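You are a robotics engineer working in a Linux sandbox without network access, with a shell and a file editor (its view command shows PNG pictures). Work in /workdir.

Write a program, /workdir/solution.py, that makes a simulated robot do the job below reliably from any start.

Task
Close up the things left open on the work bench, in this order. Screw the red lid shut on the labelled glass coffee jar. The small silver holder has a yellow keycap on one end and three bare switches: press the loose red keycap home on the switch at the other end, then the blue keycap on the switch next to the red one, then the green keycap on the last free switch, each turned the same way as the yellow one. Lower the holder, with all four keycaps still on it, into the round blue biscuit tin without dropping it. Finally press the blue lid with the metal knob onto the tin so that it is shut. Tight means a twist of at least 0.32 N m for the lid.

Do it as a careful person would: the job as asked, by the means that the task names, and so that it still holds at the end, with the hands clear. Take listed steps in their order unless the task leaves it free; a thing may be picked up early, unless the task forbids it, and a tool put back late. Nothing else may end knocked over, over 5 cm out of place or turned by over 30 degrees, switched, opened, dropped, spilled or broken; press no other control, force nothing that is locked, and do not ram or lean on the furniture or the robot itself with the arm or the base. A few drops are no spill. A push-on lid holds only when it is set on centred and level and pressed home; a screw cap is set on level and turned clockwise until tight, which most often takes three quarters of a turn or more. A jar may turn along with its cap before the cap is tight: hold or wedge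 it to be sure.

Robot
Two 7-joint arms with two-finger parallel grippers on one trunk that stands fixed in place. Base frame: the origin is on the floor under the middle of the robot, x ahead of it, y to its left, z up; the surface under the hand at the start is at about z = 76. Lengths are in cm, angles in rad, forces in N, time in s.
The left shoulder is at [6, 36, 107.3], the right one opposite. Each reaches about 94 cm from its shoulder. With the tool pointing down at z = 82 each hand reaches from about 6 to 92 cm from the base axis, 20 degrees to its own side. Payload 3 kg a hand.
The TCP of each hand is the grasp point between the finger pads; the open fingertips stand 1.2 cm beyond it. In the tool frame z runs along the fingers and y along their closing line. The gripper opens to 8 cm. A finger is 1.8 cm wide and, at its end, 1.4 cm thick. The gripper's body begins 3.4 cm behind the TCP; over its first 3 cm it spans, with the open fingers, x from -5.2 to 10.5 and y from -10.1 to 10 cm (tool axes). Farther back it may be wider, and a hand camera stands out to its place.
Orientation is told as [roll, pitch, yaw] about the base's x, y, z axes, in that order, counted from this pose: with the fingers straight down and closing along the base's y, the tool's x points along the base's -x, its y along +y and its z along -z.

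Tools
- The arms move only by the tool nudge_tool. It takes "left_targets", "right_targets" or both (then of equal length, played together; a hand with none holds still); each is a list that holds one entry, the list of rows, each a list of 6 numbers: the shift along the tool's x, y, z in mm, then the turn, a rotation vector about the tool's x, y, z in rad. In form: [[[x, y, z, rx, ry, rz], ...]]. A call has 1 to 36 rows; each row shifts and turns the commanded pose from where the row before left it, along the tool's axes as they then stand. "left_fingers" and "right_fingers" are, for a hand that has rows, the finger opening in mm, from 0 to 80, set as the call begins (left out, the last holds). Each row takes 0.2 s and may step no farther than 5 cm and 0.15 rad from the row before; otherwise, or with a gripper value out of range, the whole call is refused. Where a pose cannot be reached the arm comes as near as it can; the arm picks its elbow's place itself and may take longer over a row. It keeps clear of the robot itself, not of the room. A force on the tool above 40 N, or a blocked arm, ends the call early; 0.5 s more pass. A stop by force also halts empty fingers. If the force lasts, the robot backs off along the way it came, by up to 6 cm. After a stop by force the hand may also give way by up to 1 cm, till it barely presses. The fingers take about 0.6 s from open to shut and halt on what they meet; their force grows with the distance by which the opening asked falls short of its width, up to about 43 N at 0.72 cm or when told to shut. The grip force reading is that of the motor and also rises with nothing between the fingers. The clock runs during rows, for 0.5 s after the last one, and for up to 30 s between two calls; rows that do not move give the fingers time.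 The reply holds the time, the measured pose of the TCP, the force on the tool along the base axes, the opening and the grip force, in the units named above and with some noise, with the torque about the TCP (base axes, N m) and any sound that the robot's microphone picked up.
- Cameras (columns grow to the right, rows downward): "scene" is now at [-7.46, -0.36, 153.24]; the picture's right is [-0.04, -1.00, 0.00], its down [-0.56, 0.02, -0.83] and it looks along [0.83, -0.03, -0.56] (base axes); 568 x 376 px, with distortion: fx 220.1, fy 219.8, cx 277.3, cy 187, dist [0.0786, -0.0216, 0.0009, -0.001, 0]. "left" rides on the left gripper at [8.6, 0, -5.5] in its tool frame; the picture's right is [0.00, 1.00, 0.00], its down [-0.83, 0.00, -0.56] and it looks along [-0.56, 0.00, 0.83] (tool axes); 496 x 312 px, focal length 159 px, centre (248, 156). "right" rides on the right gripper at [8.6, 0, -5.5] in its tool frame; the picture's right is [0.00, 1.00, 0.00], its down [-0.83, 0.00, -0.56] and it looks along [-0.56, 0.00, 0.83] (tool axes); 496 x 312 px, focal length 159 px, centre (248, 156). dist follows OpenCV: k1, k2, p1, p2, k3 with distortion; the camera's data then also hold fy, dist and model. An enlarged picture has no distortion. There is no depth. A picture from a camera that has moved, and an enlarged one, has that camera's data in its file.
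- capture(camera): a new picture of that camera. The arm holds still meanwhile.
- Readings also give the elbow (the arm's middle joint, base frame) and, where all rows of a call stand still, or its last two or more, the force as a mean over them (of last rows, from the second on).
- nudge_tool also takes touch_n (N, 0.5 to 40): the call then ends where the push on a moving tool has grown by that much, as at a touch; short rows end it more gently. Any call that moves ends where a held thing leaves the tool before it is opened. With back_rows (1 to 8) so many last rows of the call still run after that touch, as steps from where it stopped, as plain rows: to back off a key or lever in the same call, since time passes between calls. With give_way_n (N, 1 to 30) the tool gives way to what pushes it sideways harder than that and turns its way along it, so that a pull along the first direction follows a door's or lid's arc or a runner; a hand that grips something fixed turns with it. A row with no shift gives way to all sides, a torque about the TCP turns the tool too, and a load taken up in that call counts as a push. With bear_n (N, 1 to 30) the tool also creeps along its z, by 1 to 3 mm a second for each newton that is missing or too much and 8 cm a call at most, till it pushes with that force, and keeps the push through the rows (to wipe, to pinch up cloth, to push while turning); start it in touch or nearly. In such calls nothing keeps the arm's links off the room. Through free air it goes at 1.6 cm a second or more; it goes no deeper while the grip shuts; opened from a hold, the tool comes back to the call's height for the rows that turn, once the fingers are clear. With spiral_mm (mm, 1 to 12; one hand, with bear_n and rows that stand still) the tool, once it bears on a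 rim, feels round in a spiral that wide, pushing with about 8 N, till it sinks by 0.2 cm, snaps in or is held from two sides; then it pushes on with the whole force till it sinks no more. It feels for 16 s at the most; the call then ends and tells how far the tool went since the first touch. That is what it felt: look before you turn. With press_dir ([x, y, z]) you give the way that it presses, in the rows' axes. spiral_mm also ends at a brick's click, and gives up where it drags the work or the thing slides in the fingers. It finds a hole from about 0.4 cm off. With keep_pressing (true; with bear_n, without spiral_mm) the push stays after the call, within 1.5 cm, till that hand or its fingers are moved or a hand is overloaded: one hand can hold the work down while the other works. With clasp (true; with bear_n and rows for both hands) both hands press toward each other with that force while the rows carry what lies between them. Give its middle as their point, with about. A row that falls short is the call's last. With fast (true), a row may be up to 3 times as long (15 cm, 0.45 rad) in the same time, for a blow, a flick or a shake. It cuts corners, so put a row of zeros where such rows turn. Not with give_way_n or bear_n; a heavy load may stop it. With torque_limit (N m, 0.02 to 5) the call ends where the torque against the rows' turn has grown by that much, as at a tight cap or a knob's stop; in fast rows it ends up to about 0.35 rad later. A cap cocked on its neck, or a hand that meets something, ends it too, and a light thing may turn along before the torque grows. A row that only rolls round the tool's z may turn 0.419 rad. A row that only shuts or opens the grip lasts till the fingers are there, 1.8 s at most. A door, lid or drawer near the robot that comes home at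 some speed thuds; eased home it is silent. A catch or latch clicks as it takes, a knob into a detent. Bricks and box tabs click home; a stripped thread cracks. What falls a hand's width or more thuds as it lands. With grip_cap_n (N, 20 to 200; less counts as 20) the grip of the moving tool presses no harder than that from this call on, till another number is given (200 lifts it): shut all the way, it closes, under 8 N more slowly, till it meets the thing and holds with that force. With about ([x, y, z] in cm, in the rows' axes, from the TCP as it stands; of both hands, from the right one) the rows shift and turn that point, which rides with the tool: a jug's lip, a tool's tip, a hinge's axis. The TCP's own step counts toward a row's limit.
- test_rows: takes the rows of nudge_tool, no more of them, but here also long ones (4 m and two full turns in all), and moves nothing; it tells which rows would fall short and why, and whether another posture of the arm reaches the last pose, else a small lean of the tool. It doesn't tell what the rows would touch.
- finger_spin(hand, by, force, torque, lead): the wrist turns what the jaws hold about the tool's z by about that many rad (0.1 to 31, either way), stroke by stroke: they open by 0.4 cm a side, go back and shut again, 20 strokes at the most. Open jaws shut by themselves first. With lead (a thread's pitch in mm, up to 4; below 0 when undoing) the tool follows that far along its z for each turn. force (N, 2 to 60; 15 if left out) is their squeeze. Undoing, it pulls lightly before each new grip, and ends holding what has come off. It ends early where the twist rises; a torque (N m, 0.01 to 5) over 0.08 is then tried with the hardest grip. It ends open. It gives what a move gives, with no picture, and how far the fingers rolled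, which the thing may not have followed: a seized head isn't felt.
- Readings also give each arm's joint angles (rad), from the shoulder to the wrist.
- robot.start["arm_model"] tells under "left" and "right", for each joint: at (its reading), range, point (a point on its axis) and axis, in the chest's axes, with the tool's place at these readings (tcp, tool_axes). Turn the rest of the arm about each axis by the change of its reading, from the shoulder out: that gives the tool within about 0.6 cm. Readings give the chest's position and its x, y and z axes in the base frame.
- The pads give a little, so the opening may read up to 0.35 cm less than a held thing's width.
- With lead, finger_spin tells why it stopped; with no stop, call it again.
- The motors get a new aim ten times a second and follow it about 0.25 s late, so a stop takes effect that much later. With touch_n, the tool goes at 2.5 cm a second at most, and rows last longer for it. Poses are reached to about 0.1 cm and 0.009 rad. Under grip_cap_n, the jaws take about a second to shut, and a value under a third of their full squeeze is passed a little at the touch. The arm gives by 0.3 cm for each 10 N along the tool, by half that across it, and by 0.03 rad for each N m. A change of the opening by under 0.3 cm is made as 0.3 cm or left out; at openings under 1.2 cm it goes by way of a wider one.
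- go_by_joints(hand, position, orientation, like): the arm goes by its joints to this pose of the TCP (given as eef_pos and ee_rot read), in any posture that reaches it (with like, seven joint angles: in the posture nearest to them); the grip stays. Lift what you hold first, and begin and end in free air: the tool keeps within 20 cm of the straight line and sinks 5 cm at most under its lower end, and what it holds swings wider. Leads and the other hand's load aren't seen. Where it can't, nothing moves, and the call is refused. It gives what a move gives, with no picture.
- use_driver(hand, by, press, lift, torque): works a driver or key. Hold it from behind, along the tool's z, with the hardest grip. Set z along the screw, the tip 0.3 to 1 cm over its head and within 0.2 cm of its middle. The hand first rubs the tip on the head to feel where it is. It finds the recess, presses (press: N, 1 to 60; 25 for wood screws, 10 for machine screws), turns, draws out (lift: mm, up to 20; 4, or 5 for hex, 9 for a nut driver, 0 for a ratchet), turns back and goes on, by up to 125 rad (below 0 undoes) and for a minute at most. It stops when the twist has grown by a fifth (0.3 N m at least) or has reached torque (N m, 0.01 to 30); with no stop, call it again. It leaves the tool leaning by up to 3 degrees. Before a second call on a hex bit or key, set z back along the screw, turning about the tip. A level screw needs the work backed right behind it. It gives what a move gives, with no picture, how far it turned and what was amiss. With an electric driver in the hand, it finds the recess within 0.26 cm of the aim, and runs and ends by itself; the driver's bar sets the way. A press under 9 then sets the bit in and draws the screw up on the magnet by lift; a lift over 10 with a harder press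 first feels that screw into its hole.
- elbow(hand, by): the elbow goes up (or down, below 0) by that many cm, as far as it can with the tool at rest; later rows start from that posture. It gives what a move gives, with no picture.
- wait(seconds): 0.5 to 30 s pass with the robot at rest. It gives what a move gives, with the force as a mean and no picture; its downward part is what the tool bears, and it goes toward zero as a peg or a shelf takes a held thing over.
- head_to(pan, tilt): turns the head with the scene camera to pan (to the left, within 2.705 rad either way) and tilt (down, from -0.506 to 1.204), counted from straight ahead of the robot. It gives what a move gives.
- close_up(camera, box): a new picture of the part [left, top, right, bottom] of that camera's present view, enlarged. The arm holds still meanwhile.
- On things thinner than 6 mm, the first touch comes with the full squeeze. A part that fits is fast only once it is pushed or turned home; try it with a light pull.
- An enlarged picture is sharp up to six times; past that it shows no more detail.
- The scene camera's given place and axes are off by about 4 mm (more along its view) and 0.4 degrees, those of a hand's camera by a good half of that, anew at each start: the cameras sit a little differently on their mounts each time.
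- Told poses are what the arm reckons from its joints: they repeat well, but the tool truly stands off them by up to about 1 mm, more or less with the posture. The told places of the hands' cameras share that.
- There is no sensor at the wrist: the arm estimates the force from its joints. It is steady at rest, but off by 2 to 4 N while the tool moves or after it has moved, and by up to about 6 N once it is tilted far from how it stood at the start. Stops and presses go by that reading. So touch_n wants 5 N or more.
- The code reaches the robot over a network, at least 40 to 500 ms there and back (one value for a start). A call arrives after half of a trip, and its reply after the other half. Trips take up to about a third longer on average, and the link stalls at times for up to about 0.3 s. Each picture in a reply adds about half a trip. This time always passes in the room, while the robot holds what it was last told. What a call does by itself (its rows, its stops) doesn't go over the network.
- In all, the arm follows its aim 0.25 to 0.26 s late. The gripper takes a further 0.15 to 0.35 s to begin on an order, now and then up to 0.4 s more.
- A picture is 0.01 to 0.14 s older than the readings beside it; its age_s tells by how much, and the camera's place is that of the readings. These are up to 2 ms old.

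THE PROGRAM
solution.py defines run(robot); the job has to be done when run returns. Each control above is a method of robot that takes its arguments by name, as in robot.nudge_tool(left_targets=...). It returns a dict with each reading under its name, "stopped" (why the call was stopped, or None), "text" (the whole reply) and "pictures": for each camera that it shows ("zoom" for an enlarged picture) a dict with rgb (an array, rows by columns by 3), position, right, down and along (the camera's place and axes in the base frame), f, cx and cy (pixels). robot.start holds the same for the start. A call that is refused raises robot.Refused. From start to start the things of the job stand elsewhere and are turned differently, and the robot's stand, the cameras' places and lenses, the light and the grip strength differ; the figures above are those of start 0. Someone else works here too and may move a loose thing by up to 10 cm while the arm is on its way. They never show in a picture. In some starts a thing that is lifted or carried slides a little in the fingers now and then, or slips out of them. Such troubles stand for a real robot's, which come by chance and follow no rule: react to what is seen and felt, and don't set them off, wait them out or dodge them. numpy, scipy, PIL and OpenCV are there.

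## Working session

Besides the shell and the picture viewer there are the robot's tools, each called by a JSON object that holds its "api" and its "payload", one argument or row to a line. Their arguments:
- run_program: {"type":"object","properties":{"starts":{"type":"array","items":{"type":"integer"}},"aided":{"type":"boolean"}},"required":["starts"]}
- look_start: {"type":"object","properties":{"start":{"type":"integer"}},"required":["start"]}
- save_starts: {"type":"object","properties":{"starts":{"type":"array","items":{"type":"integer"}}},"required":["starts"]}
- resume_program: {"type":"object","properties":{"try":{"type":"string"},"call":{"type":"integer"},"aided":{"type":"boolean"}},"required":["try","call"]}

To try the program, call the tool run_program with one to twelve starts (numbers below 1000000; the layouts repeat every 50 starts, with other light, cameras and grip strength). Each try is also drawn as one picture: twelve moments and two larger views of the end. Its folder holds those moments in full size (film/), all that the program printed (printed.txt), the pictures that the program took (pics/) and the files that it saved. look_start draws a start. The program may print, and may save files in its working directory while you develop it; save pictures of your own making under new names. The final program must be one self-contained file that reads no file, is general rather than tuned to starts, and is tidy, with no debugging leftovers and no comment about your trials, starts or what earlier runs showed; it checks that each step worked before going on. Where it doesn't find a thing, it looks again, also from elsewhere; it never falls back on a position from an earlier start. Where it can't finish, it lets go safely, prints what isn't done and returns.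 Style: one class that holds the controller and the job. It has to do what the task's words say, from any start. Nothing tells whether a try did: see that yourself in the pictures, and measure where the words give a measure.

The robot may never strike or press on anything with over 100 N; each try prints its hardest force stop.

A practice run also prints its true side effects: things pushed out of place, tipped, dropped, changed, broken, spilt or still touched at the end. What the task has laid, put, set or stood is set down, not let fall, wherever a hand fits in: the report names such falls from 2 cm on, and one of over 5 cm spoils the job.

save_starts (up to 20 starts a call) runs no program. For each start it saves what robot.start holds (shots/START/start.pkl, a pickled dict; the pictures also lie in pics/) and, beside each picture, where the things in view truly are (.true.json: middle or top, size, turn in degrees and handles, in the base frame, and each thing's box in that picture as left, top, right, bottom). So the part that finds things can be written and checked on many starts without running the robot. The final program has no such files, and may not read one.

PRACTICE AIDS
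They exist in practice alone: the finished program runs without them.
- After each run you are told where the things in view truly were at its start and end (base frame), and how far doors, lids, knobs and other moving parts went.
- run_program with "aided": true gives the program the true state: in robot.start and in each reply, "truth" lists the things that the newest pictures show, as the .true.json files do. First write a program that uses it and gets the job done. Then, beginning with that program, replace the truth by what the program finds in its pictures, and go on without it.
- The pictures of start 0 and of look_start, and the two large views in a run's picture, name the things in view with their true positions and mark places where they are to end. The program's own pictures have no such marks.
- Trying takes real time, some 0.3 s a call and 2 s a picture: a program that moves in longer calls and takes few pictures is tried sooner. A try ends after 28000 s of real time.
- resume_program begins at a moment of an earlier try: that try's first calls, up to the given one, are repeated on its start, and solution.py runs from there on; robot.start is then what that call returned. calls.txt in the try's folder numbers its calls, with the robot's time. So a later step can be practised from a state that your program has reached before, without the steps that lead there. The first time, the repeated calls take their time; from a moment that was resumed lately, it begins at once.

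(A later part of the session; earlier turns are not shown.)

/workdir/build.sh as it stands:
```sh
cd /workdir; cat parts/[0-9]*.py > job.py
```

```bash
cd /workdir; cat parts/10_arms.py parts/60_eyes.py; cat dev.py sol_dev.py
```

```text
class BenchJob:
    """Controller and job."""

    def __init__(self, robot):
        self.robot = robot
        self.state = dict(robot.start)
        model, chest = robot.start['arm_model'], np.array(robot.start['chest position'])
        self.shoulder = {hand: chest + model[hand]['point'][0] for hand in HANDS}
        self.aim = {hand: self.measured(hand) for hand in HANDS}
        self.opening = dict.fromkeys(HANDS, 80)
        self.held = dict.fromkeys(HANDS)        # (name, grip, where it was taken from)
        self.parked = dict.fromkeys(HANDS, False)
        self.bracing = None                     # the hand that lies sideways at the jar
        self.places = {}                        # where each free-standing thing is
        self.fitted = []                        # keycaps pressed home so far
        self.lid_on = False
        self.tilt = dict.fromkeys(BULK, 0.0)    # of a keycap that has toppled; None if it lies anyhow
        self.packed = False
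        self.snaps = 0                          # push fits heard to go home, less those heard to pop out
        self.overviews = 0
        self.pinched_at = 0.0                   # the held keycap's offset along the tool's x
        self.lid_turn = 0.0                     # how far the red lid has been turned clockwise
        self.jar_moved = np.zeros(4)            # by the robot
        self.legend_turn = 0.0                  # of the yellow keycap on the holder
        self.clutter = self.table_edge = np.full((2, 2), 99.0)      # distance maps
        self.cast = {hand: np.zeros(3, np.float32) for hand in HANDS}
        self.mount_error = {hand: np.zeros(6) for hand in HANDS}
        self.mount = {}                         # each camera's place and axes in its tool's frame
        for hand in HANDS:
            picture, axes = robot.start['pictures'][hand], tool_axes(self.aim[hand])
            self.mount[hand] = axes.T @ (picture['position'] - self.aim[hand][:3]), axes.T @ camera_axes(picture)

    # ---------------------------------------------------------------- arms

    def call(self, name, **arguments):
        reply = getattr(self.robot, name)(**arguments)
        self.state.update(reply)
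        heard = ' '.join(line for line in reply['text'].splitlines() if line.startswith('heard'))
        self.snaps += heard.count('snap') + heard.count('click') - heard.count('pop')
        return reply

    def gap(self, hand):
        return self.state[hand + '_finger_gap']

    def azimuth(self, hand, point):
        return np.arctan2(point[1] - self.shoulder[hand][1], point[0] - self.shoulder[hand][0])

    def unwound(self, hand, pose):
        """The same pose, with its yaw counted as the last joint has to reach it."""
        pose = np.array(pose, float)
        middle = self.azimuth(hand, pose) + SIDE[hand] * np.mean(TWIST)
        pose[3] = middle + wrap(pose[3] - middle)
        return pose

    def measured(self, hand):
        turned = Rotation.from_euler('xyz', self.state[hand + '_ee_rot'])
        yaw, roll, pitch = turned.as_euler('ZXY')
        return self.unwound(hand, [*self.state[hand + '_eef_pos'], yaw, pitch, roll])

    def error(self, hand):
        error = self.aim[hand] - self.measured(hand)
        error[3:] = wrap(error[3:])
        return error

    def follow(self, hand, path, step=4.0, turn=0.13, rest=0, fingers=None, **options):
        """Go straight through the poses of the path; False if the robot stopped the move."""
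        if fingers is not None:
            self.opening[hand] = fingers
            options[hand + '_fingers'] = fingers
        self.parked[hand] = False
        rows, now = [], self.aim[hand].copy()
        for goal in path:
            goal = self.unwound(hand, goal)
            if np.abs(goal - now).max() < 1e-6:
                continue
            for pose in between(now, goal, step, turn):
                axes = tool_axes(now)
                twist = Rotation.from_matrix(axes.T @ tool_axes(pose)).as_rotvec()
                rows.append([*(10 * axes.T @ (pose - now)[:3]).tolist(), *twist.tolist()])
                now = pose
        rows += [[0.0] * 6] * max(rest, int(not rows))
        for first in range(0, len(rows), 36):
            targets = {hand + '_targets': [rows[first:first + 36]]}
            if self.call('nudge_tool', **targets, **options)['stopped']:
                self.aim[hand] = self.measured(hand)
                return False
        self.aim[hand] = now
        return True

    def move(self, hand, *path, **options):
        """A move through free air, which has to arrive with its load."""
        arrived = self.follow(hand, path, **options)
        self.check_hold(hand)
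        if not arrived or np.linalg.norm(self.error(hand)[:3]) > 0.8:
            self.aim[hand] = self.measured(hand)
            raise Trouble(f'the {hand} hand did not get where it was sent')

    def settle(self, hand, limit=0.06, tries=3):
        """Take out what is left between the hand's aim and its measured pose."""
        for _ in range(tries):
            aim, error = self.aim[hand].copy(), self.error(hand)
            if np.linalg.norm(error[:3] * [1, 1, 0.5]) < limit and np.linalg.norm(error[3:]) < 0.009:
                break
            self.move(hand, aim + 0.6 * error)
            self.aim[hand] = aim

    def set_fingers(self, hand, opening, rest=2):
        return self.follow(hand, [], fingers=opening, rest=rest)

    def lower(self, hand, z, step=0.25, touch=6):
        """Go down to z or to a touch; gives the height reached."""
        goal = self.aim[hand].copy()
        goal[2] = z
        self.follow(hand, [goal], step=step, touch_n=touch)
        return self.measured(hand)[2]

    def press(self, hand, depths, snaps):
        """Push down from a touch, deeper and deeper until more snaps are heard; end with a light push."""
        touch = self.aim[hand].copy()
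        touch[2] = self.measured(hand)[2]
        for depth in depths:
            self.follow(hand, [touch - depth * UP], step=0.1, rest=2)
            if self.snaps > snaps:
                break
        touch[2] = self.measured(hand)[2] - 0.15
        self.follow(hand, [touch], step=0.2)
        return self.snaps > snaps

    def press_home(self, hand, top, snaps):
        """Press on a thing just let go of with the shut fingers, which touch it at the pose top."""
        self.move(hand, np.r_[self.aim[hand][:2], top[2] + 0.8, self.aim[hand][3:]], step=1.0)
        self.move(hand, top + 0.8 * UP, fingers=0, rest=4)
        self.follow(hand, [top - 0.1 * UP], step=0.15, rest=1)
        self.press(hand, (0.5, 0.8, 1.1), snaps)
        self.move(hand, top + 2.5 * UP, step=1.0)
        return self.snaps > snaps

    def is_gripping(self, hand, name):
        _, least, most, _ = HANDLING[name]
        return least < self.gap(hand) < most and self.state[hand + '_grasp_force'] > 2.5

    def check_hold(self, hand):
        if self.held[hand] and not self.is_gripping(hand, self.held[hand][0]):
            raise Trouble(f'the {self.held[hand][0]} slipped')

    def raise_elbow(self, hand):
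        """Bring the elbow back up if it has drifted sideways."""
        across = heading(self.azimuth(hand, self.aim[hand]) + PI / 2)
        if abs((self.state[hand + '_elbow'] - self.shoulder[hand]) @ across) > 9:
            self.call('elbow', hand=hand, by=25)

    def park(self, hand):
        """Take a hand out of the way, to its own side."""
        if not self.parked[hand]:
            self.travel(hand, PARKING[hand], alone=False)
            self.parked[hand] = True

    # ------------------------------------------------------------- cameras

    def view(self, hand, picture, load=True):
        """The view in a picture just taken by a hand's camera; with load, what it holds is blanked."""
        view = corrected({'eye': np.array(picture['position']), 'axes': camera_axes(picture), 'f': picture['f'],
                          'centre': np.array([picture['cx'], picture['cy']]) - 0.5}, self.mount_error[hand])
        pose, half = self.measured(hand), self.gap(hand) / 2
        covers = [list(product([1.9], (-20, 20), (-3.9, -9)))]
        covers += [[(x, side * (half + out), z) for x in (-1, 1) for out, z in FINGER_PROFILE] for side in (-1, 1)]
        if load and self.held[hand]:
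            name, grip, _ = self.held[hand]
            body = np.vstack([[shift, 0, 0] + ring(radius, z) for shift, radius, height in BULK[name]
                              for z in (-0.1, height + 0.2)])
            on_thing = pose_on(np.zeros(4), grip)
            covers.append((body - on_thing[:3]) @ tool_axes(on_thing))
        view['tone'] = np.log(cv2.GaussianBlur(picture['rgb'].astype(np.float32), (0, 0), 0.6) + 4) - self.cast[hand]
        covered = np.zeros(view['tone'].shape[:2], np.uint8)
        for cover in covers:
            at = np.clip(pixels(view, pose[:3] + cover @ tool_axes(pose).T), -3e4, 3e4)
            cv2.fillConvexPoly(covered, cv2.convexHull(at.astype(np.int32)), 1)
        view['tone'][covered > 0] = np.nan
        return view

    def capture(self, hand):
        return self.view(hand, self.call('capture', camera=hand)['pictures'][hand])

    def zoom(self, hand, centre, radius, load=True):
        """An enlarged view of a ball of this centre and radius."""
        pose, lens = self.measured(hand), self.robot.start['pictures'][hand]
        offset, axes = self.mount[hand]
        x, y, z = axes.T @ (tool_axes(pose).T @ (centre - pose[:3]) - offset)
        height, width = lens['rgb'].shape[:2]
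        half = np.array([width / height, 1]) * np.clip(radius * lens['f'] / max(z, 1), height / 12, height / 2)
        middle = np.array([lens['cx'], lens['cy']]) + lens['f'] * np.array([x, y]) / max(z, 1)
        middle = np.clip(middle, half, [width, height] - half)
        box = [int(round(value)) for value in (*(middle - half), *(middle + half))]
        return self.view(hand, self.call('close_up', camera=hand, box=box)['pictures']['zoom'], load)

    def overview(self, hand):
        """Views of the bench from above, with the hand turned and shifted between them."""
        near, far = ((56, 17), (54, 40)) if hand == 'left' else ((58, -4), (56, -22))
        shift, views = 5 * (self.overviews > 0) * heading(2.4 * self.overviews), []
        for (x, y), height, turn in ((far, 30, 0), (far, 30, 2.7), (near, 24, 2.9),
                                     (near, 24, 1.45), (near, 24, 0), (near, 24, -1.45)):
            self.travel(hand, np.r_[shift + [x, y, TABLE + height], -SIDE[hand] * turn, 0, 0], rest=2)
            views.append(self.capture(hand))
        return views

    def low_views(self, hand):
        """Views from close over a free spot amid the work, the hand turning about its axis."""
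        small = [place for name, place in self.places.items() if name in (*CAPS, 'holder', 'red lid')]
        middle = np.mean(small or list(self.places.values()), axis=0)[:2]
        spots = sorted(product(range(-16, 17, 2), range(-24, 25, 2), (6, 9, 13, 21)),
                       key=lambda spot: np.hypot(spot[0], spot[1]) + 6 * spot[2])
        for x, y, height in spots:
            spot = np.r_[middle + [x, y], TABLE + height]
            poses = [np.r_[spot, self.azimuth(hand, spot) + SIDE[hand] * twist, 0, 0]
                     for twist in np.linspace(TWIST[1] - 0.3, TWIST[0] + 0.3, 10)]
            if all(self.slack(hand, pose) > 0 and self.is_clear(hand, pose, 80) for pose in poses):
                for pose in poses[::3]:
                    self.travel(hand, pose, rest=3)
                    yield self.capture(hand)
                return

    def calibrate(self, hand, views):
        """Work out afresh how a hand's camera sits and takes colours; gives the views thus corrected."""
        cast = colour_cast(views[:6])
        views = [corrected({**view, 'tone': view['tone'] - cast}, -self.mount_error[hand]) for view in views]
        self.cast[hand] += cast
        self.mount_error[hand] = mount_error(views)
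        return [corrected(view, self.mount_error[hand]) for view in views]

    def survey(self):
        """Calibrate the hands' cameras and find everything that the job still needs."""
        views = {hand: self.calibrate(hand, self.overview(hand)) for hand in HANDS}
        self.find_things([*views['left'], *views['right']])
        for hand in HANDS[::-1]:
            self.calibrate(hand, [*views[hand], *self.low_views(hand)])

    def look_around(self):
        self.find_things([view for hand in HANDS for view in self.overview(hand)])

    def find_things(self, views):
        """Take the things' rough places, and the map of what else is on the bench, from views."""
        self.overviews += 1
        self.places, plane = {}, grid(MAP_X, MAP_Y, TABLE, FINE)
        bare = self.map_table(views)
        reach = np.min([np.linalg.norm((plane - self.shoulder[hand])[..., :2], axis=2) for hand in HANDS], axis=0)
        allowed = (self.map_value(self.table_edge, plane) > 0) & (reach < 90)
        found = {name: search(views, LOOKS[name], allowed)
                 for name in ('jar', 'shut jar', 'red lid', 'tin', 'blue lid')}
        self.lid_on = self.lid_on or found['shut jar'][0] > max(found['red lid'][0], 0.45)
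        self.places = {name: place for name, (_, place) in found.items()}
        shut_jar = self.places.pop('shut jar')
        if self.lid_on:
            self.places['jar'] = shut_jar
            del self.places['red lid']
        if not self.packed:
            holder = self.places['holder'] = search(views, LOOKS['holder'], allowed, np.arange(36) * PI / 18)[1]
            along, across = (abs((plane - holder[:3]) @ heading(holder[3] + turn)) for turn in (0, PI / 2))
            for cap in set(CAPS) - set(self.fitted):
                score, self.places[cap] = search(views, LOOKS[cap], allowed)
                raised, place = search(views, LOOKS['raised ' + cap], (along < 6) & (across < 2.2))
                if raised > score:
                    self.places[cap] = place + [0, 0, SWITCH_TOP, 0]
        self.map_clutter(bare)
        with suppress(Trouble):     # the jar is measured again before it is used
            self.look_into_jar(self.nearer_hand(self.places['jar']))

    def map_table(self, views):
        """Map how far each point is from the table's edge; gives where its wood lies bare."""
        plane = grid(MAP_X, MAP_Y, TABLE, CELL)
        seen = [blur(colour(sample(view, pixels(view, plane)), 'wood'), 0.8) for view in views]
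        bare = np.sort(np.nan_to_num(seen), axis=0)[-2:].mean(axis=0) > 0.7
        cells = np.argwhere(large_parts(ndimage.binary_opening(bare, np.ones((5, 5))), 400)).astype(np.int32)
        table = cv2.fillConvexPoly(np.zeros(bare.shape, np.uint8), cv2.convexHull(cells[:, ::-1].copy()), 1)
        self.table_edge = CELL * ndimage.distance_transform_edt(table)
        return bare

    def map_clutter(self, bare):
        """Map how far each point is from the things that are not the job's."""
        plane, other = grid(MAP_X, MAP_Y, TABLE, CELL), (self.table_edge > 1.5) & ~bare
        for name, place in self.places.items():
            for shift, radius, _ in BULK[name]:
                other &= np.linalg.norm((plane - place[:3] - shift * heading(place[3]))[..., :2], axis=2) > radius + 1
        other = ndimage.binary_opening(other, np.ones((3, 3)))
        other = ndimage.binary_fill_holes(ndimage.binary_closing(other, np.ones((7, 7))))
        self.clutter = CELL * ndimage.distance_transform_edt(~large_parts(other, 30)) - 0.4

    def outline(self, name):
        if name == 'jar' and self.lid_on:
            return OUTLINES['shut jar']
        if name == 'holder':
            return OUTLINES[name] + [(KEYCAP + [x, 0, CAP_SEAT], hue(cap))
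                                     if cap in self.fitted or cap not in CAPS else (SWITCH_BODY + [x, 0, 0], 'dark')
                                     for cap, x in SWITCH.items()]
        return OUTLINES[name]

    def look(self, hand, name):
        """Measure the place of a thing that is near the hand and about where it is taken to be."""
        height, radius, least = SIGHT[name]
        view = self.zoom(hand, self.places[name][:3] + [0, 0, height], radius)
        if name in CAPS:
            self.make_out_keycap(view, name)
            return view
        turns = (0, 0.1, -0.1) if name == 'holder' else None
        quality, pose = locate(view, self.outline(name), self.places[name], turns)
        eased, other = fit_outline(view, self.outline(name), pose, (0, 1, 2), 0.25)
        if np.linalg.norm((other - pose)[:3]) < 0.45:     # allow for an error in the camera's height
            quality = max(quality, eased)
        if quality < least or name == 'holder' and not self.shows_a_keycap(view, pose):
            raise Trouble(f'the {name} is not where it was')
        self.places[name] = pose[:4]
        return view

    def shows_a_keycap(self, view, holder):
        """Whether one of the fitted keycaps is where a holder at this pose would have it."""
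        for cap in ('yellow keycap', *self.fitted):
            spot = placed(np.array([SWITCH[cap], 0, 2.6]), holder)
            area, middle = blob(view, hue(cap), spot, 1.8)
            if area > 0.4 and np.linalg.norm(middle - spot) < 0.75:
                return True
        return False

    def make_out_keycap(self, view, cap):
        """Find a keycap's place and whether it stands, lies on its side or top, or lies anyhow."""
        place = self.places[cap].copy()
        area, middle = blob(view, hue(cap), place[:3] + [0, 0, 0.55], 3.2)
        if not 1.2 < area < 7:
            raise Trouble(f'the {cap} is not where it was')
        place[:2], raised = middle[:2], place[2] > TABLE + 1
        for neighbour in set(SWITCH) - {cap} if raised else ():
            view['tone'][ndimage.binary_dilation(colour(view['tone'], hue(neighbour)) > 0.5, iterations=4)] = np.nan
        quality, pose = max((locate(view, [(KEYCAP, name)], place, (0, 0.4, -0.4, 0.8))
                             for name in ([hue(cap)] if raised else [hue(cap), '-wood'])), key=lambda fit: fit[0])
        scores = read_letter(view, cap, pose)
        if quality > SIGHT[cap][2] and scores.max() > 0.7:
            tilt, pose[3] = 0.0, wrap(pose[3] + scores.argmax() * PI / 2)
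        else:
            (quality, pose), tilt = max(((locate(view, [(toppled_keycap(tilt), hue(cap))], place, turns), tilt)
                                         for tilt, turns in ((PI, (0, 0.4, -0.4, 0.8)),
                                                             (ON_SIDE, tuple(np.arange(12) * PI / 6)))),
                                        key=lambda fit: fit[0][0])
            if quality < 0.68 or raised:
                tilt, pose = None, place
        if raised and (tilt is None or abs(np.sin(2 * (pose[3] - self.places['holder'][3]))) > 0.5):
            tilt, pose[3] = None, self.places['holder'][3]
        self.places[cap], self.tilt[cap] = pose[:4], tilt

    def read_legend(self, hand):
        """See which way the yellow keycap is turned on the holder."""
        holder = self.places['holder']
        pose = np.r_[holder[:3] + SWITCH['yellow keycap'] * heading(holder[3]) + [0, 0, CAP_SEAT], holder[3], 0, 0]
        scores = read_letter(self.zoom(hand, pose[:3] + [0, 0, 0.5], 2.0), 'yellow keycap', pose, leeway=0.6)
        if scores.max() < 0.6:
            raise Trouble('the yellow keycap cannot be read')
        self.legend_turn = scores.argmax() * PI / 2

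    def inspect(self, name, then=lambda hand: None):
        """Go over a thing to measure it, from another side if it cannot be made out."""
        place, (opening, _, _, hover) = self.places[name], HANDLING[name]
        options = []
        for hand, turn, more, pitch in product(HANDS, range(8), (0, 3, 7, 13), LEANS):
            pose = self.unwound(hand, pose_on(place, (0, SIGHT[name][0] + hover + more, turn * PI / 4, pitch)))
            if self.slack(hand, pose) > 0 and self.is_clear(hand, pose, opening):
                eye = pose[:3] + tool_axes(pose) @ self.mount[hand][0]
                hidden = self.clearance(np.linspace(place[:3] + [0, 0, 1], eye, 10), [name]) < 0.5
                effort = 2 * self.parked[hand] + 0.3 * abs(pose[3] - self.aim[hand][3])
                end_on = abs(np.cos(turn * PI / 4)) * (name == 'holder')
                options.append((more + 20 * (hidden + abs(pitch)) + effort + 2 * end_on, hand, pose))
        why = Trouble(f'the {name} is out of reach')
        for _, hand, pose in sorted(options, key=lambda option: option[0])[:3]:
            self.travel(hand, pose, fingers=opening, rest=2)
            try:
                self.look(hand, name)
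                return then(hand)
            except Trouble as trouble:
                why = trouble
        raise why

    def in_hand(self, hand, points, radius, free):
        """Fit the held thing's outline: the quality, its offset in the tool's axes, and its roll."""
        name, grip, _ = self.held[hand]
        pose = self.measured(hand)
        found = meant = np.r_[pose[:3] - [0, 0, grip[1]], pose[3], 0, 0]
        view = self.zoom(hand, meant[:3] + [0, 0, SIGHT[name][0]], radius, load=False)
        for reach in (0.25 * radius, 0.08 * radius):
            quality, found = fit_outline(view, [(points, hue(name))], found, free, reach)
        return quality, tool_axes(pose).T @ (found - meant)[:3], found[5]

    def lid_offset(self, hand):
        quality, offset, _ = self.in_hand(hand, RED_LID, 5.0, (0, 1, 2))
        return offset * [1, 0, 0] if quality > 0.6 else np.zeros(3)

    def keycap_in_hand(self, hand):
        """The fit's quality, how far the keycap has slid along the tool's x, and its roll."""
        points = KEYCAP + 0.054 * (KEYCAP[:, 2:] > 0.5) * heading(PI / 2 - self.held[hand][1][2])
        quality, offset, roll = self.in_hand(hand, points, 1.8, (0, 1, 2, 5))
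        return quality, offset[0] + 0.5 * offset[2], roll     # most of the height seen is error along the sight line

"""Development wrapper: logging, picture saving and truth (for the log only)."""
import pickle, builtins, traceback, time, sys
import numpy as np, cv2
import job
from job import *
np.set_printoptions(precision=2,suppress=True,linewidth=220)
def log(*a):
    with open('log.txt','a') as f: f.write(' '.join(str(x) for x in a)+'\n')
NAMES={'coffee jar':'jar','biscuit tin':'tin','keycap holder':'holder'}
def tname(t):
    n=t['name']
    if n=='lid': return 'red lid' if t['size'][0]<12 else 'blue lid'
    return NAMES.get(n,n)
def quiet(*a):
    log('PRINT',*a)
    if a[0]!='done:': builtins.print(*a)
job.print=quiet
def spy(name,fmt):
    f=getattr(job,name)
    def g(*a,**k):
        r=f(*a,**k); log('     ',name,fmt(r,*a)); return r
    setattr(job,name,g)
spy('locate',lambda r,*a:'Q %.2f %s'%r)
spy('read_letter',lambda r,*a:r)
spy('mount_error',lambda r,*a:r)
spy('search',lambda r,v,look,*a:str([k for k in LOOKS if LOOKS[k] is look])+' %.2f %s'%(r[0],r[1][[0,1,3]]))
spy('blob',lambda r,v,n,*a:'%s %.1f'%(n,r[0]))
class Logged(BenchJob):
    def __init__(s,robot):
        s.n=0; s.bias={h:np.zeros(3) for h in HANDS}; s.true={}; s.touched=set()
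        super().__init__(robot); s.note(robot.start)
    def note(s,r):
        for h in HANDS:
            if s.held[h]: s.touched.add(s.held[h][0])
        for t in r.get('truth',[]):
            if 'size' in t:
                n=tname(t); old=s.true.get(n); s.true[n]=t
                if old and (n in BULK or n=='cell tester') and n not in s.touched and not (n=='red lid' and s.lid_on) and n not in s.fitted:
                    if np.linalg.norm(np.subtract(old['centre'],t['centre']))>.8: log('DRIFT',n,old['centre'],old['yaw'],'->',t['centre'],t['yaw'],'tilt',t['tilt'])
                s.touched.discard(n)
    def call(s,name,**kw):
        try: r=super().call(name,**kw)
        except Exception as e: log('REFUSED',name,e); raise
        s.n+=1; s.note(r); st=s.state
        f=sys._getframe(1); chain=[]; tag=''
        while f and len(chain)<3:
            if f.f_code.co_name not in('follow','move','call','<lambda>','wrapped','attempt','run','<module>','capture','zoom','<listcomp>','<dictcomp>') and not f.f_code.co_filename.endswith('dev.py'):
                chain.append(f.f_code.co_name)
                if not tag: tag={'overview':'survey','low_views':'low','look':f.f_locals.get('name'),'in_hand':'held%s'%f.f_locals.get('name')}.get(chain[-1],chain[-1].replace('_',''))
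            f=f.f_back
        if name in('capture','close_up'):
            for k,p in r['pictures'].items():
                p=dict(p); p['camera']=h=kw['camera']; p['tag']=tag; p['truth']={tname(t):t for t in r.get('truth',[]) if 'size' in t}
                p['state']={k:v for k,v in st.items() if k not in('pictures','arm_model','text','truth')}
                p['places']={k:np.array(v) for k,v in s.places.items()}; p['held']=dict(s.held); p['fitted']=list(s.fitted); p['lid_on']=s.lid_on; p['chain']=chain
                p['cal']=(s.cast[h].copy(),s.mount_error[h].copy())
                ok,png=cv2.imencode('.png',p.pop('rgb')[...,::-1]); p['png']=png
                pickle.dump(p,open('p%03d_%s_%s_%s.pkl'%(s.n,kw['camera'],'z' if name=='close_up' else 'w',tag.replace(' ','')),'wb'))
            log('%3d'%s.n,name,kw['camera'],tag); return r
        h=kw.get('hand') or ('left' if 'left_targets' in kw else 'right')
        ex=[l[:110] for l in r['text'].split('\n') if l and not l.startswith(('stops so far','left_','right_','chest','head','clock','left joints','right joints'))]
        held=s.held[h] and s.true.get(s.held[h][0])
        log('%3d %5.1f'%(s.n,st['clock']),h[0],'<'.join(chain),s.measured(h),'F',st[h+'_contact_force'],'Tz',st[h+'_torque'][2],'g',st[h+'_finger_gap'],st[h+'_grasp_force'],
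            (held['centre'],held['tilt']) if held and 'truth' in r else '',ex or '')
        return r
    def attempt(s,step,tries):
        def wrapped():
            try: step()
            except Exception as e: log("TROUBLE",repr(e), "" if isinstance(e,Trouble) else traceback.format_exc()); raise
        return super().attempt(wrapped,min(tries,6))
    def err(s,name):
        t=s.true.get(name); p=s.places.get(name)
        if t and p is not None: return '%s %s yaw %.3f tilt %s'%(name,p[:2]-t['centre'][:2],wrap(p[3]-np.radians(t['yaw'])) if name in CAPS+('holder',) else 0,t['tilt'])
    def look(s,hand,name,*a,**k):
        try: return super().look(hand,name,*a,**k)
        finally:
            log('      ERR',hand,s.err(name),'seen',s.tilt[name],s.places[name][2],s.true.get(name,{}).get('foot_top_z'))
            if name in s.true and s.true[name]['tilt']<2:
                e=s.places[name][:2]-s.true[name]['centre'][:2]
                if np.linalg.norm(e)<.3: s.bias[hand]=(s.bias[hand]+np.r_[e,0])/2
    def find_things(s,views):
        try: super().find_things(views)
        finally:
            log('      FOUND',[s.err(n) for n in s.places]); pickle.dump((s.clutter,s.table_edge,s.places),open('map%03d.pkl'%s.n,'wb'))
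    def in_hand(s,hand,*a):
        r=super().in_hand(hand,*a); name,grip,_=s.held[hand]; pose=s.measured(hand); t=s.true.get(name)
        log('      INHAND',name,'q %.2f'%r[0],r[1],'roll %.3f'%r[2],t and ('true',tool_axes(pose).T@(np.array(t['centre'])+s.bias[hand]-pose[:3]),t['tilt']))
        return r
import sys; sys.path.insert(0,'/workdir')
import dev
def run(robot): dev.Logged(robot).run()
```

```bash
cd /workdir; cat parts/30_jar.py; ls runs/044_start39 runs/044_start39/pics; cat runs/044_start39/printed.txt; wc -l runs/044_start39/calls.txt; tail -80 runs/044_start39/calls.txt | cut -c1-160
```

```text
    # ------------------------------------------------------------- the jar

    def close_jar(self):
        if not self.lid_on:
            hand = self.put_lid_on()
            self.run_lid_down(hand)
        self.tighten_lid()

    def put_lid_on(self):
        """Take the red lid and slip it over the jar's neck."""
        def choose():
            over_jar = np.r_[self.places['jar'][:2], TABLE + 20]
            for _, hand, grip in self.grips('red lid'):
                if self.slack(hand, np.r_[over_jar, self.azimuth(hand, over_jar), 0, 0]) > 0:
                    return hand, grip
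            raise Trouble('no hand reaches both the red lid and the jar')

        hand, grip = self.fetch('red lid', choose)
        for attempt in range(8):
            if attempt % 2 == 0:
                self.look_into_jar(hand)
                offset = self.lid_offset(hand)
            jar = self.places['jar']
            yaw = self.azimuth(hand, jar) + max(SIDE[hand] * np.array(TWIST)) - 0.3
            nudge = 0.14 * heading(attempt * PI / 4 + yaw) * (attempt % 2)
            rim = np.r_[jar[:3] + nudge + [0, 0, JAR_RIM + grip[1]], yaw, 0, 0]
            rim[:3] -= tool_axes(rim) @ offset
            self.travel(hand, rim + 0.9 * UP, step=2.5)
            self.settle(hand)
            seat = rim[2] - JAR_RIM + LID_SEAT
            reached = self.lower(hand, seat - 0.3, touch=5)
            if reached > seat + 0.6:
                reached = self.coax_lid(hand, seat)
            self.check_hold(hand)
            if reached < seat + 0.6:
                return hand
            self.move(hand, self.aim[hand] + 1.0 * UP, step=0.5)
        raise Trouble('the red lid does not go over the neck')

    def look_into_jar(self, hand):
        """Find the jar's mouth with the hand's camera straight over it."""
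        for _ in range(4):
            jar = self.places['jar'].copy()
            views = [np.r_[jar[:3] + 7 * heading(yaw) + [0, 0, JAR_RIM + 5.5], yaw, 0, 0]
                     for yaw in self.aim[hand][3] + np.arange(-12, 12) * PI / 12]
            views = [self.unwound(hand, view) for view in views if self.slack(hand, view) > 0]
            if not views:
                raise Trouble('the jar is out of reach')
            self.travel(hand, max(views, key=lambda view: view[3]), step=3, rest=2)
            self.look(hand, 'jar')
            if np.linalg.norm(self.places['jar'][:2] - jar[:2]) < 1.5:
                return
        raise Trouble('the jar is not where it was seen')

    def coax_lid(self, hand, seat):
        """Turn the lid to and fro under a light push, so that it drops off the rim."""
        pose = self.aim[hand] - 0.15 * UP
        self.follow(hand, [pose, pose - 0.6 * TURN, pose - 0.05 * TURN], turn=0.08)
        if self.error(hand)[2] < -0.09:
            return self.measured(hand)[2]
        return self.lower(hand, seat - 0.3, touch=5)

    def run_lid_down(self, hand):
        """Turn the lid clockwise through the wrist's range, pushing so that the jar stays."""
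        pose = self.aim[hand].copy()
        pose[2] = self.measured(hand)[2] - 0.45
        end = pose - 0.3 * UP
        end[3] = self.azimuth(hand, pose) + min(SIDE[hand] * np.array(TWIST)) + 0.65
        self.follow(hand, [pose], step=0.15)
        if self.error(hand)[2] > -0.15:
            raise Trouble('the red lid does not rest on the jar')
        before = self.measured(hand)[2]
        self.follow(hand, [end], turn=0.14)
        end = self.aim[hand].copy()
        end[2] = self.measured(hand)[2]
        if end[2] > before - 0.08:
            self.follow(hand, [pose + 0.3 * UP], turn=0.14)
            raise Trouble('the thread does not take the red lid')
        self.follow(hand, [end], step=0.2)
        self.lid_on, self.lid_turn = True, pose[3] - end[3]
        self.places['jar'] = np.r_[end[:2], TABLE, 0]
        self.let_go(hand)

    @staticmethod
    def side_pose(place, approach):
        """The pose of a hand that holds the jar's waist, coming level along approach."""
        return np.r_[place[:3] - heading(approach) + [0, 0, JAR_WAIST], approach + PI, 1.5, 0]

    def plan_brace(self, hand):
        """The nearest place where the other hand can hold the jar while this one turns the lid."""
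        helper, jar = OTHER[hand], self.places['jar']
        for place in [jar, *self.free_places('jar', jar)]:
            if not 62 < np.linalg.norm((place[:3] - self.shoulder[helper])[:2]) < 86:
                continue
            for swing in (0.35, 0.55, 0.15):
                approach = self.azimuth(helper, place) + SIDE[helper] * swing
                pose = self.side_pose(place, approach)
                body = np.vstack([hand_points(80), ring(5.3, -20), ring(5.3, -26)])
                body = pose[:3] + body @ tool_axes(pose).T
                lane = np.vstack([body - back * heading(approach) for back in (0, 2.5, 5, 7.5)])
                if self.clearance(lane, ['jar']) < 0.5:
                    continue
                for yaw in (approach, approach + PI):
                    ends = [np.r_[place[:3] + [0, 0, JAR_RIM], yaw + end, 0, 0] for end in (-0.5, 0.5)]
                    if all(self.slack(hand, end) > 0 for end in ends):
                        return place, approach, yaw
        return None

    def tighten_lid(self):
        """Hold the jar with one hand and turn the lid with the other until it is tight."""
        plan = {}

        def choose():
            jar = self.places['jar']
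            for hand in sorted(HANDS, key=lambda h: np.linalg.norm(jar[:3] - self.shoulder[h])):
                options = [grip for _, h, grip in self.grips('jar') if h == hand]
                plan['brace'] = options and self.plan_brace(hand)
                if plan['brace']:
                    plan['stays'] = plan['brace'][0] is jar
                    yaw = plan['brace'][2] + 0.5 - jar[3]
                    return hand, min(options, key=lambda grip: abs(wrap(grip[2] - yaw)))
            raise Trouble('no room to hold the jar')

        hand, grip = self.fetch('jar', choose)
        place, approach, yaw = plan['brace']
        if plan['stays']:
            place = self.held[hand][2]
        else:
            pose = pose_on(place, grip)
            self.travel(hand, pose + 0.7 * UP, step=1.5)
            self.lower(hand, pose[2] - 0.4, step=0.15)
            self.check_hold(hand)
        self.open_hand(hand, place)
        first = np.r_[self.aim[hand][:3], yaw + 0.5, 0, 0]
        self.move(hand, first)
        self.brace_jar(OTHER[hand], place, approach)
        self.twist_tight(hand, self.aim[hand].copy())
        self.jar_moved[3] = -np.clip(self.lid_turn - THREAD, 0, 0.6)    # the jar has turned by the excess
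        self.release_jar()
        self.move(hand, self.aim[hand] + 4 * UP)
        self.return_jar()

    def brace_jar(self, hand, place, approach):
        pose = self.side_pose(place, approach)
        back = pose - np.r_[7.5 * heading(approach), 0, 0, 0]
        posture = SIDE_POSTURE.copy()
        posture[0] -= SIDE[hand] * self.azimuth(hand, place)
        highs = [back - np.r_[away * heading(approach), 0, 0, 0] + up * UP
                 for away, up in ((10, 17), (6, 15), (16, 17), (10, 22), (20, 22))]
        parking = self.aim[hand].copy(), self.state[hand + '_joint angles']
        self.swing_to(hand, highs, posture)
        self.bracing = (hand, back, self.aim[hand].copy(), *parking)
        self.move(hand, back + 7 * UP, fingers=80)
        if not self.follow(hand, [back, pose], step=0.5, touch_n=12):
            raise Trouble('the hand met something on its way to the jar')
        self.set_fingers(hand, 0, rest=5)
        if not 6.9 < self.gap(hand) < 7.8:
            raise Trouble('the jar is not held at its waist')

    def swing_to(self, hand, poses, posture):
        """Change the arm's posture in free air, going to the first pose that it can."""
        for pose in poses:
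            angles = Rotation.from_matrix(tool_axes(pose) @ DOWN).as_euler('xyz')
            with suppress(self.robot.Refused):
                self.call('go_by_joints', hand=hand, position=pose[:3].tolist(),
                          orientation=angles.tolist(), like=[float(q) for q in posture])
                self.aim[hand] = self.measured(hand)
                return
        raise Trouble(f'the {hand} arm cannot change its posture')

    def twist_tight(self, hand, first):
        """Turn stroke by stroke until the twist stops the hand twice running."""
        for _ in range(10):
            self.set_fingers(hand, 0, rest=4)
            if not 6.0 < self.gap(hand) < 6.9:
                raise Trouble('the red lid is not between the fingers')
            end, stops, tight = first - TURN, [], False
            while not tight and len(stops) < 4 and not self.follow(hand, [end], turn=0.04, torque_limit=0.7):
                stops.append(self.aim[hand][3])
                tight = len(stops) > 1 and stops[-2] - stops[-1] < 0.15
            self.lid_turn += first[3] - self.aim[hand][3]
            self.set_fingers(hand, 80, rest=3)
            if tight:
                return
            self.move(hand, first)
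        raise Trouble('the red lid does not come tight')

    def release_jar(self):
        hand, back, high, parking, posture = self.bracing
        self.set_fingers(hand, 80, rest=4)
        if self.aim[hand][2] < back[2] + 6:
            self.follow(hand, [back, back + 7 * UP], step=1.5)
        self.follow(hand, [high])
        self.swing_to(hand, [parking + up * UP for up in (0, 3, -3, 6)], posture)
        self.bracing, self.parked[hand] = None, True

    def return_jar(self):
        """Stand the jar back as it was found, if it had to be moved or has turned with its lid."""
        if np.linalg.norm(self.jar_moved[:2]) > 2.0 or abs(self.jar_moved[3]) > 0.42:
            self.relocate('jar', lambda: True, wanted=lambda: self.places['jar'] - self.jar_moved)

runs/044_start39:
calls.txt
film
film.png
pics
printed.txt
solution.py

runs/044_start39/pics:
000_left.json
000_left.png
000_right.json
000_right.png
000_scene.json
000_scene.png
004_left.json
004_left.png
007_left.json
007_left.png
009_left.json
009_left.png
012_left.json
012_left.png
014_left.json
014_left.png
017_left.json
017_left.png
022_right.json
022_right.png
025_right.json
025_right.png
027_right.json
027_right.png
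030_right.json
030_right.png
032_right.json
032_right.png
035_right.json
035_right.png
042_zoom.json
042_zoom.png
048_right.json
048_right.png
050_right.json
050_right.png
054_right.json
054_right.png
057_right.json
057_right.png
066_left.json
066_left.png
068_left.json
068_left.png
072_left.json
072_left.png
075_left.json
075_left.png
079_zoom.json
079_zoom.png
080_zoom.json
080_zoom.png
083_zoom.json
083_zoom.png
090_zoom.json
090_zoom.png
091_zoom.json
091_zoom.png
1000_left.json
1000_left.png
1002_zoom.json
1002_zoom.png
1008_left.json
1008_left.png
1010_left.json
1010_left.png
1012_left.json
1012_left.png
1014_left.json
1014_left.png
1016_left.json
1016_left.png
1018_left.json
1018_left.png
1022_right.json
1022_right.png
1024_right.json
1024_right.png
1026_right.json
1026_right.png
1028_right.json
1028_right.png
102_zoom.json
102_zoom.png
1030_right.json
1030_right.png
1032_right.json
1032_right.png
1037_zoom.json
1037_zoom.png
1039_zoom.json
1039_zoom.png
129_zoom.json
129_zoom.png
139_zoom.json
139_zoom.png
141_zoom.json
141_zoom.png
144_zoom.json
144_zoom.png
159_zoom.json
159_zoom.png
162_zoom.json
162_zoom.png
170_zoom.json
170_zoom.png
172_zoom.json
172_zoom.png
173_zoom.json
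173_zoom.png
187_zoom.json
187_zoom.png
189_zoom.json
189_zoom.png
197_zoom.json
197_zoom.png
201_zoom.json
201_zoom.png
204_zoom.json
204_zoom.png
212_zoom.json
212_zoom.png
216_zoom.json
216_zoom.png
219_zoom.json
219_zoom.png
227_zoom.json
227_zoom.png
231_zoom.json
231_zoom.png
233_zoom.json
233_zoom.png
245_zoom.json
245_zoom.png
248_zoom.json
248_zoom.png
249_zoom.json
249_zoom.png
267_zoom.json
267_zoom.png
269_zoom.json
269_zoom.png
278_zoom.json
278_zoom.png
283_zoom.json
283_zoom.png
285_zoom.json
285_zoom.png
288_zoom.json
288_zoom.png
299_zoom.json
299_zoom.png
302_zoom.json
302_zoom.png
314_zoom.json
314_zoom.png
316_zoom.json
316_zoom.png
324_zoom.json
324_zoom.png
329_zoom.json
329_zoom.png
331_zoom.json
331_zoom.png
339_zoom.json
339_zoom.png
341_zoom.json
341_zoom.png
342_zoom.json
342_zoom.png
359_zoom.json
359_zoom.png
361_zoom.json
361_zoom.png
371_zoom.json
371_zoom.png
375_zoom.json
375_zoom.png
377_zoom.json
377_zoom.png
386_zoom.json
386_zoom.png
390_zoom.json
390_zoom.png
393_zoom.json
393_zoom.png
402_zoom.json
402_zoom.png
406_zoom.json
406_zoom.png
408_zoom.json
408_zoom.png
416_zoom.json
416_zoom.png
421_zoom.json
421_zoom.png
425_left.json
425_left.png
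427_left.json
427_left.png
430_left.json
430_left.png
432_left.json
432_left.png
434_left.json
434_left.png
437_left.json
437_left.png
440_right.json
440_right.png
442_right.json
442_right.png
444_right.json
444_right.png
446_right.json
446_right.png
448_right.json
448_right.png
450_right.json
450_right.png
455_zoom.json
455_zoom.png
457_zoom.json
457_zoom.png
460_zoom.json
460_zoom.png
471_zoom.json
471_zoom.png
475_zoom.json
475_zoom.png
478_zoom.json
478_zoom.png
486_zoom.json
486_zoom.png
490_zoom.json
490_zoom.png
492_zoom.json
492_zoom.png
503_zoom.json
503_zoom.png
507_zoom.json
507_zoom.png
510_zoom.json
510_zoom.png
518_zoom.json
518_zoom.png
522_zoom.json
522_zoom.png
524_zoom.json
524_zoom.png
533_zoom.json
533_zoom.png
537_zoom.json
537_zoom.png
539_zoom.json
539_zoom.png
549_zoom.json
549_zoom.png
555_left.json
555_left.png
557_left.json
557_left.png
559_left.json
559_left.png
561_left.json
561_left.png
563_left.json
563_left.png
565_left.json
565_left.png
570_right.json
570_right.png
572_right.json
572_right.png
575_right.json
575_right.png
577_right.json
577_right.png
579_right.json
579_right.png
581_right.json
581_right.png
587_zoom.json
587_zoom.png
593_right.json
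593_right.png
595_right.json
595_right.png
597_right.json
597_right.png
600_right.json
600_right.png
604_left.json
604_left.png
606_left.json
606_left.png
610_left.json
610_left.png
612_left.json
612_left.png
615_zoom.json
615_zoom.png
619_left.json
619_left.png
621_left.json
621_left.png
623_left.json
623_left.png
625_left.json
625_left.png
627_left.json
627_left.png
630_left.json
630_left.png
634_right.json
634_right.png
636_right.json
636_right.png
638_right.json
638_right.png
642_right.json
642_right.png
644_right.json
644_right.png
646_right.json
646_right.png
650_zoom.json
650_zoom.png
652_zoom.json
652_zoom.png
657_left.json
657_left.png
659_left.json
659_left.png
661_left.json
661_left.png
663_left.json
663_left.png
665_left.json
665_left.png
667_left.json
667_left.png
671_right.json
671_right.png
673_right.json
673_right.png
675_right.json
675_right.png
677_right.json
677_right.png
679_right.json
679_right.png
681_right.json
681_right.png
686_zoom.json
686_zoom.png
690_right.json
690_right.png
692_right.json
692_right.png
695_right.json
695_right.png
697_right.json
697_right.png
702_left.json
702_left.png
704_left.json
704_left.png
708_left.json
708_left.png
711_left.json
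711_left.png
713_zoom.json
713_zoom.png
717_left.json
717_left.png
719_left.json
719_left.png
721_left.json
721_left.png
723_left.json
723_left.png
725_left.json
725_left.png
727_left.json
727_left.png
730_right.json
730_right.png
732_right.json
732_right.png
735_right.json
735_right.png
737_right.json
737_right.png
739_right.json
739_right.png
741_right.json
741_right.png
745_zoom.json
745_zoom.png
747_zoom.json
747_zoom.png
751_left.json
751_left.png
753_left.json
753_left.png
755_left.json
755_left.png
757_left.json
757_left.png
759_left.json
759_left.png
761_left.json
761_left.png
768_right.json
768_right.png
770_right.json
770_right.png
772_right.json
772_right.png
774_right.json
774_right.png
776_right.json
776_right.png
778_right.json
778_right.png
783_zoom.json
783_zoom.png
787_right.json
787_right.png
789_right.json
789_right.png
793_right.json
793_right.png
795_right.json
795_right.png
801_left.json
801_left.png
803_left.json
803_left.png
805_left.json
805_left.png
808_left.json
808_left.png
810_zoom.json
810_zoom.png
814_left.json
814_left.png
816_left.json
816_left.png
818_left.json
818_left.png
820_left.json
820_left.png
823_left.json
823_left.png
825_left.json
825_left.png
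828_right.json
828_right.png
830_right.json
830_right.png
833_right.json
833_right.png
835_right.json
835_right.png
837_right.json
837_right.png
840_right.json
840_right.png
844_zoom.json
844_zoom.png
847_zoom.json
847_zoom.png
851_left.json
851_left.png
853_left.json
853_left.png
855_left.json
855_left.png
857_left.json
857_left.png
860_left.json
860_left.png
862_left.json
862_left.png
866_right.json
866_right.png
868_right.json
868_right.png
870_right.json
870_right.png
872_right.json
872_right.png
874_right.json
874_right.png
876_right.json
876_right.png
880_zoom.json
880_zoom.png
884_right.json
884_right.png
886_right.json
886_right.png
889_right.json
889_right.png
891_right.json
891_right.png
897_left.json
897_left.png
899_left.json
899_left.png
902_left.json
902_left.png
905_left.json
905_left.png
907_zoom.json
907_zoom.png
911_left.json
911_left.png
913_left.json
913_left.png
915_left.json
915_left.png
917_left.json
917_left.png
919_left.json
919_left.png
921_left.json
921_left.png
924_right.json
924_right.png
926_right.json
926_right.png
928_right.json
928_right.png
931_right.json
931_right.png
933_right.json
933_right.png
935_right.json
935_right.png
941_zoom.json
941_zoom.png
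943_zoom.json
943_zoom.png
947_left.json
947_left.png
949_left.json
949_left.png
951_left.json
951_left.png
953_left.json
953_left.png
955_left.json
955_left.png
957_left.json
957_left.png
961_right.json
961_right.png
964_right.json
964_right.png
966_right.json
966_right.png
968_right.json
968_right.png
970_right.json
970_right.png
974_right.json
974_right.png
978_zoom.json
978_zoom.png
982_right.json
982_right.png
984_right.json
984_right.png
987_right.json
987_right.png
989_right.json
989_right.png
993_left.json
993_left.png
995_left.json
995_left.png
997_left.json
997_left.png
done: finding the things
done: reading the yellow keycap
done: screwing the jar shut
done: fitting the red keycap
done: fitting the blue keycap
trouble: the green keycap lies awkwardly
trouble: the holder is not where it was
trouble: no way to move the holder to a better place
trouble: no way to move the holder to a better place
trouble: no way to move the holder to a better place
trouble: no way to move the holder to a better place
trouble: no way to move the holder to a better place
trouble: no way to move the holder to a better place
trouble: no way to move the holder to a better place
trouble: no way to move the holder to a better place
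trouble: no way to move the holder to a better place
trouble: no way to move the holder to a better place
not done: fitting the green keycap
not done: lowering the holder into the tin
not done: shutting the tin
not done: standing the jar back
977 runs/044_start39/calls.txt
898 1783.0 s capture
899 1788.4 s nudge_tool
900 1789.2 s nudge_tool
901 1789.3 s capture
902 1792.0 s nudge_tool
903 1792.1 s capture
904 1795.6 s nudge_tool
905 1795.7 s capture
906 1799.1 s nudge_tool
907 1799.2 s capture
908 1802.7 s nudge_tool
909 1803.5 s nudge_tool
910 1803.6 s capture
911 1815.5 s nudge_tool
912 1816.8 s elbow
913 1822.2 s nudge_tool
914 1822.3 s close_up
915 1827.3 s nudge_tool
916 1828.9 s elbow
917 1835.1 s nudge_tool
918 1835.2 s capture
919 1839.7 s nudge_tool
920 1839.8 s capture
921 1841.3 s elbow
922 1845.3 s nudge_tool
923 1845.4 s capture
924 1849.9 s nudge_tool
925 1850.0 s capture
926 1856.1 s elbow
927 1863.7 s nudge_tool
928 1870.0 s nudge_tool
929 1870.0 s capture
930 1874.1 s nudge_tool
931 1874.2 s capture
932 1878.3 s nudge_tool
933 1878.4 s capture
934 1880.2 s elbow
935 1884.2 s nudge_tool
936 1884.3 s capture
937 1890.9 s nudge_tool
938 1891.0 s close_up
939 1893.4 s nudge_tool
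940 1895.6 s nudge_tool
941 1903.5 s nudge_tool
942 1904.3 s nudge_tool
943 1904.4 s capture
944 1909.8 s nudge_tool
945 1909.9 s capture
946 1912.6 s nudge_tool
947 1912.7 s capture
948 1916.2 s nudge_tool
949 1916.3 s capture
950 1919.7 s nudge_tool
951 1920.0 s capture
952 1923.5 s nudge_tool
953 1923.6 s capture
954 1927.0 s nudge_tool
955 1927.8 s nudge_tool
956 1931.5 s nudge_tool
957 1931.5 s capture
958 1937.0 s nudge_tool
959 1937.1 s capture
960 1939.8 s nudge_tool
961 1939.9 s capture
962 1943.4 s nudge_tool
963 1943.5 s capture
964 1947.0 s nudge_tool
965 1947.0 s capture
966 1950.5 s nudge_tool
967 1950.6 s capture
968 1960.2 s nudge_tool
969 1961.3 s elbow
970 1966.7 s nudge_tool
971 1967.6 s nudge_tool
972 1967.7 s close_up
973 1972.9 s nudge_tool
974 1973.0 s close_up
975 1975.4 s nudge_tool
976 1977.6 s nudge_tool
977 1982.5 s nudge_tool
```

```bash
cd /workdir; sh build.sh; cp sol_dev.py solution.py; cat chk.py | head -40; cat lg.sh last.sh
```

```text
"""independent check of runs from the logged truth"""
import sys,re,glob
from data import *
from job import tool_axes,heading,wrap
for d in sorted(glob.glob('/workdir/runs/'+sys.argv[1]+'*')):
    L=open(d+'/log.txt').read().split('\n'); out=[d.split('/')[-1]]
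    fs=sorted(glob.glob(d+'/p*_z_tin.pkl'))
    if fs:
        T=pickle.load(open(fs[-1],'rb'))['truth']
        if 'holder' in T and 'yellow keycap' in T:
            H=T['holder']; u=heading(np.radians(H['yaw']))
            for c in ('red','blue','green','yellow'):
                t=T.get(c+' keycap')
                out.append('%s %.1f/%.1f/%d'%(c[0],np.subtract(t['centre'],H['centre'])@u,t['centre'][2]-H['centre'][2],np.degrees(wrap(np.radians(t['yaw']-T['yellow keycap']['yaw'])))) if t else c+'?')
            out.append('Htilt %s'%H['tilt'])
    tz=[re.search(r'Tz (\S+)',l).group(1) for l in L if 'twist_tight<' in l and 'stopped' in l and 'set_fingers' not in l]
    out.append('Tz '+','.join(tz)); out.append('snaps %d'%sum('heard: snap' in l for l in L))
    out.append('presses %d'%sum('put_on_switch' in l and 'set_fingers<' in l for l in L)); out.append('putback %d'%sum('lower<put_back' in l for l in L))
    out.append('other '+str(set(re.findall(r'heard: (?!snap)[^\']*',' '.join(L)))))
    prev=None
    for l in L:
        m=re.match(r'\s*(\d+)\s+\S+ ([lr]) (\S+) \[(.*?)\].* g (\S+) \S+ \(\[(.*?)\], (\d+)\)',l)
        if m:
            pose=np.array(m[4].split(),float); o=tool_axes(pose).T@(np.array(m[6].split(','),float)-pose[:3])
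            if prev is not None and np.linalg.norm(o-prev[0])>.3 and not re.search('lower|pack_holder|press|coax|run_lid',m[3].split('<')[0]): out.append('\n    slide %s %s %s -> %s tilt %s->%s g %s'%(m[1],m[3],prev[0],o,prev[1],m[7],m[5]))
            prev=(o,m[7])
        elif re.match(r'\s*\d+\s+\S+ [lr] ',l): prev=None
    print(*out)
cd ${2:-$(sh /workdir/last.sh)}; cat log.txt | sed 's/  */ /g' | cut -c1-${1:-200}
d=$(ls -d /workdir/runs/* | tail -1); echo $d
```

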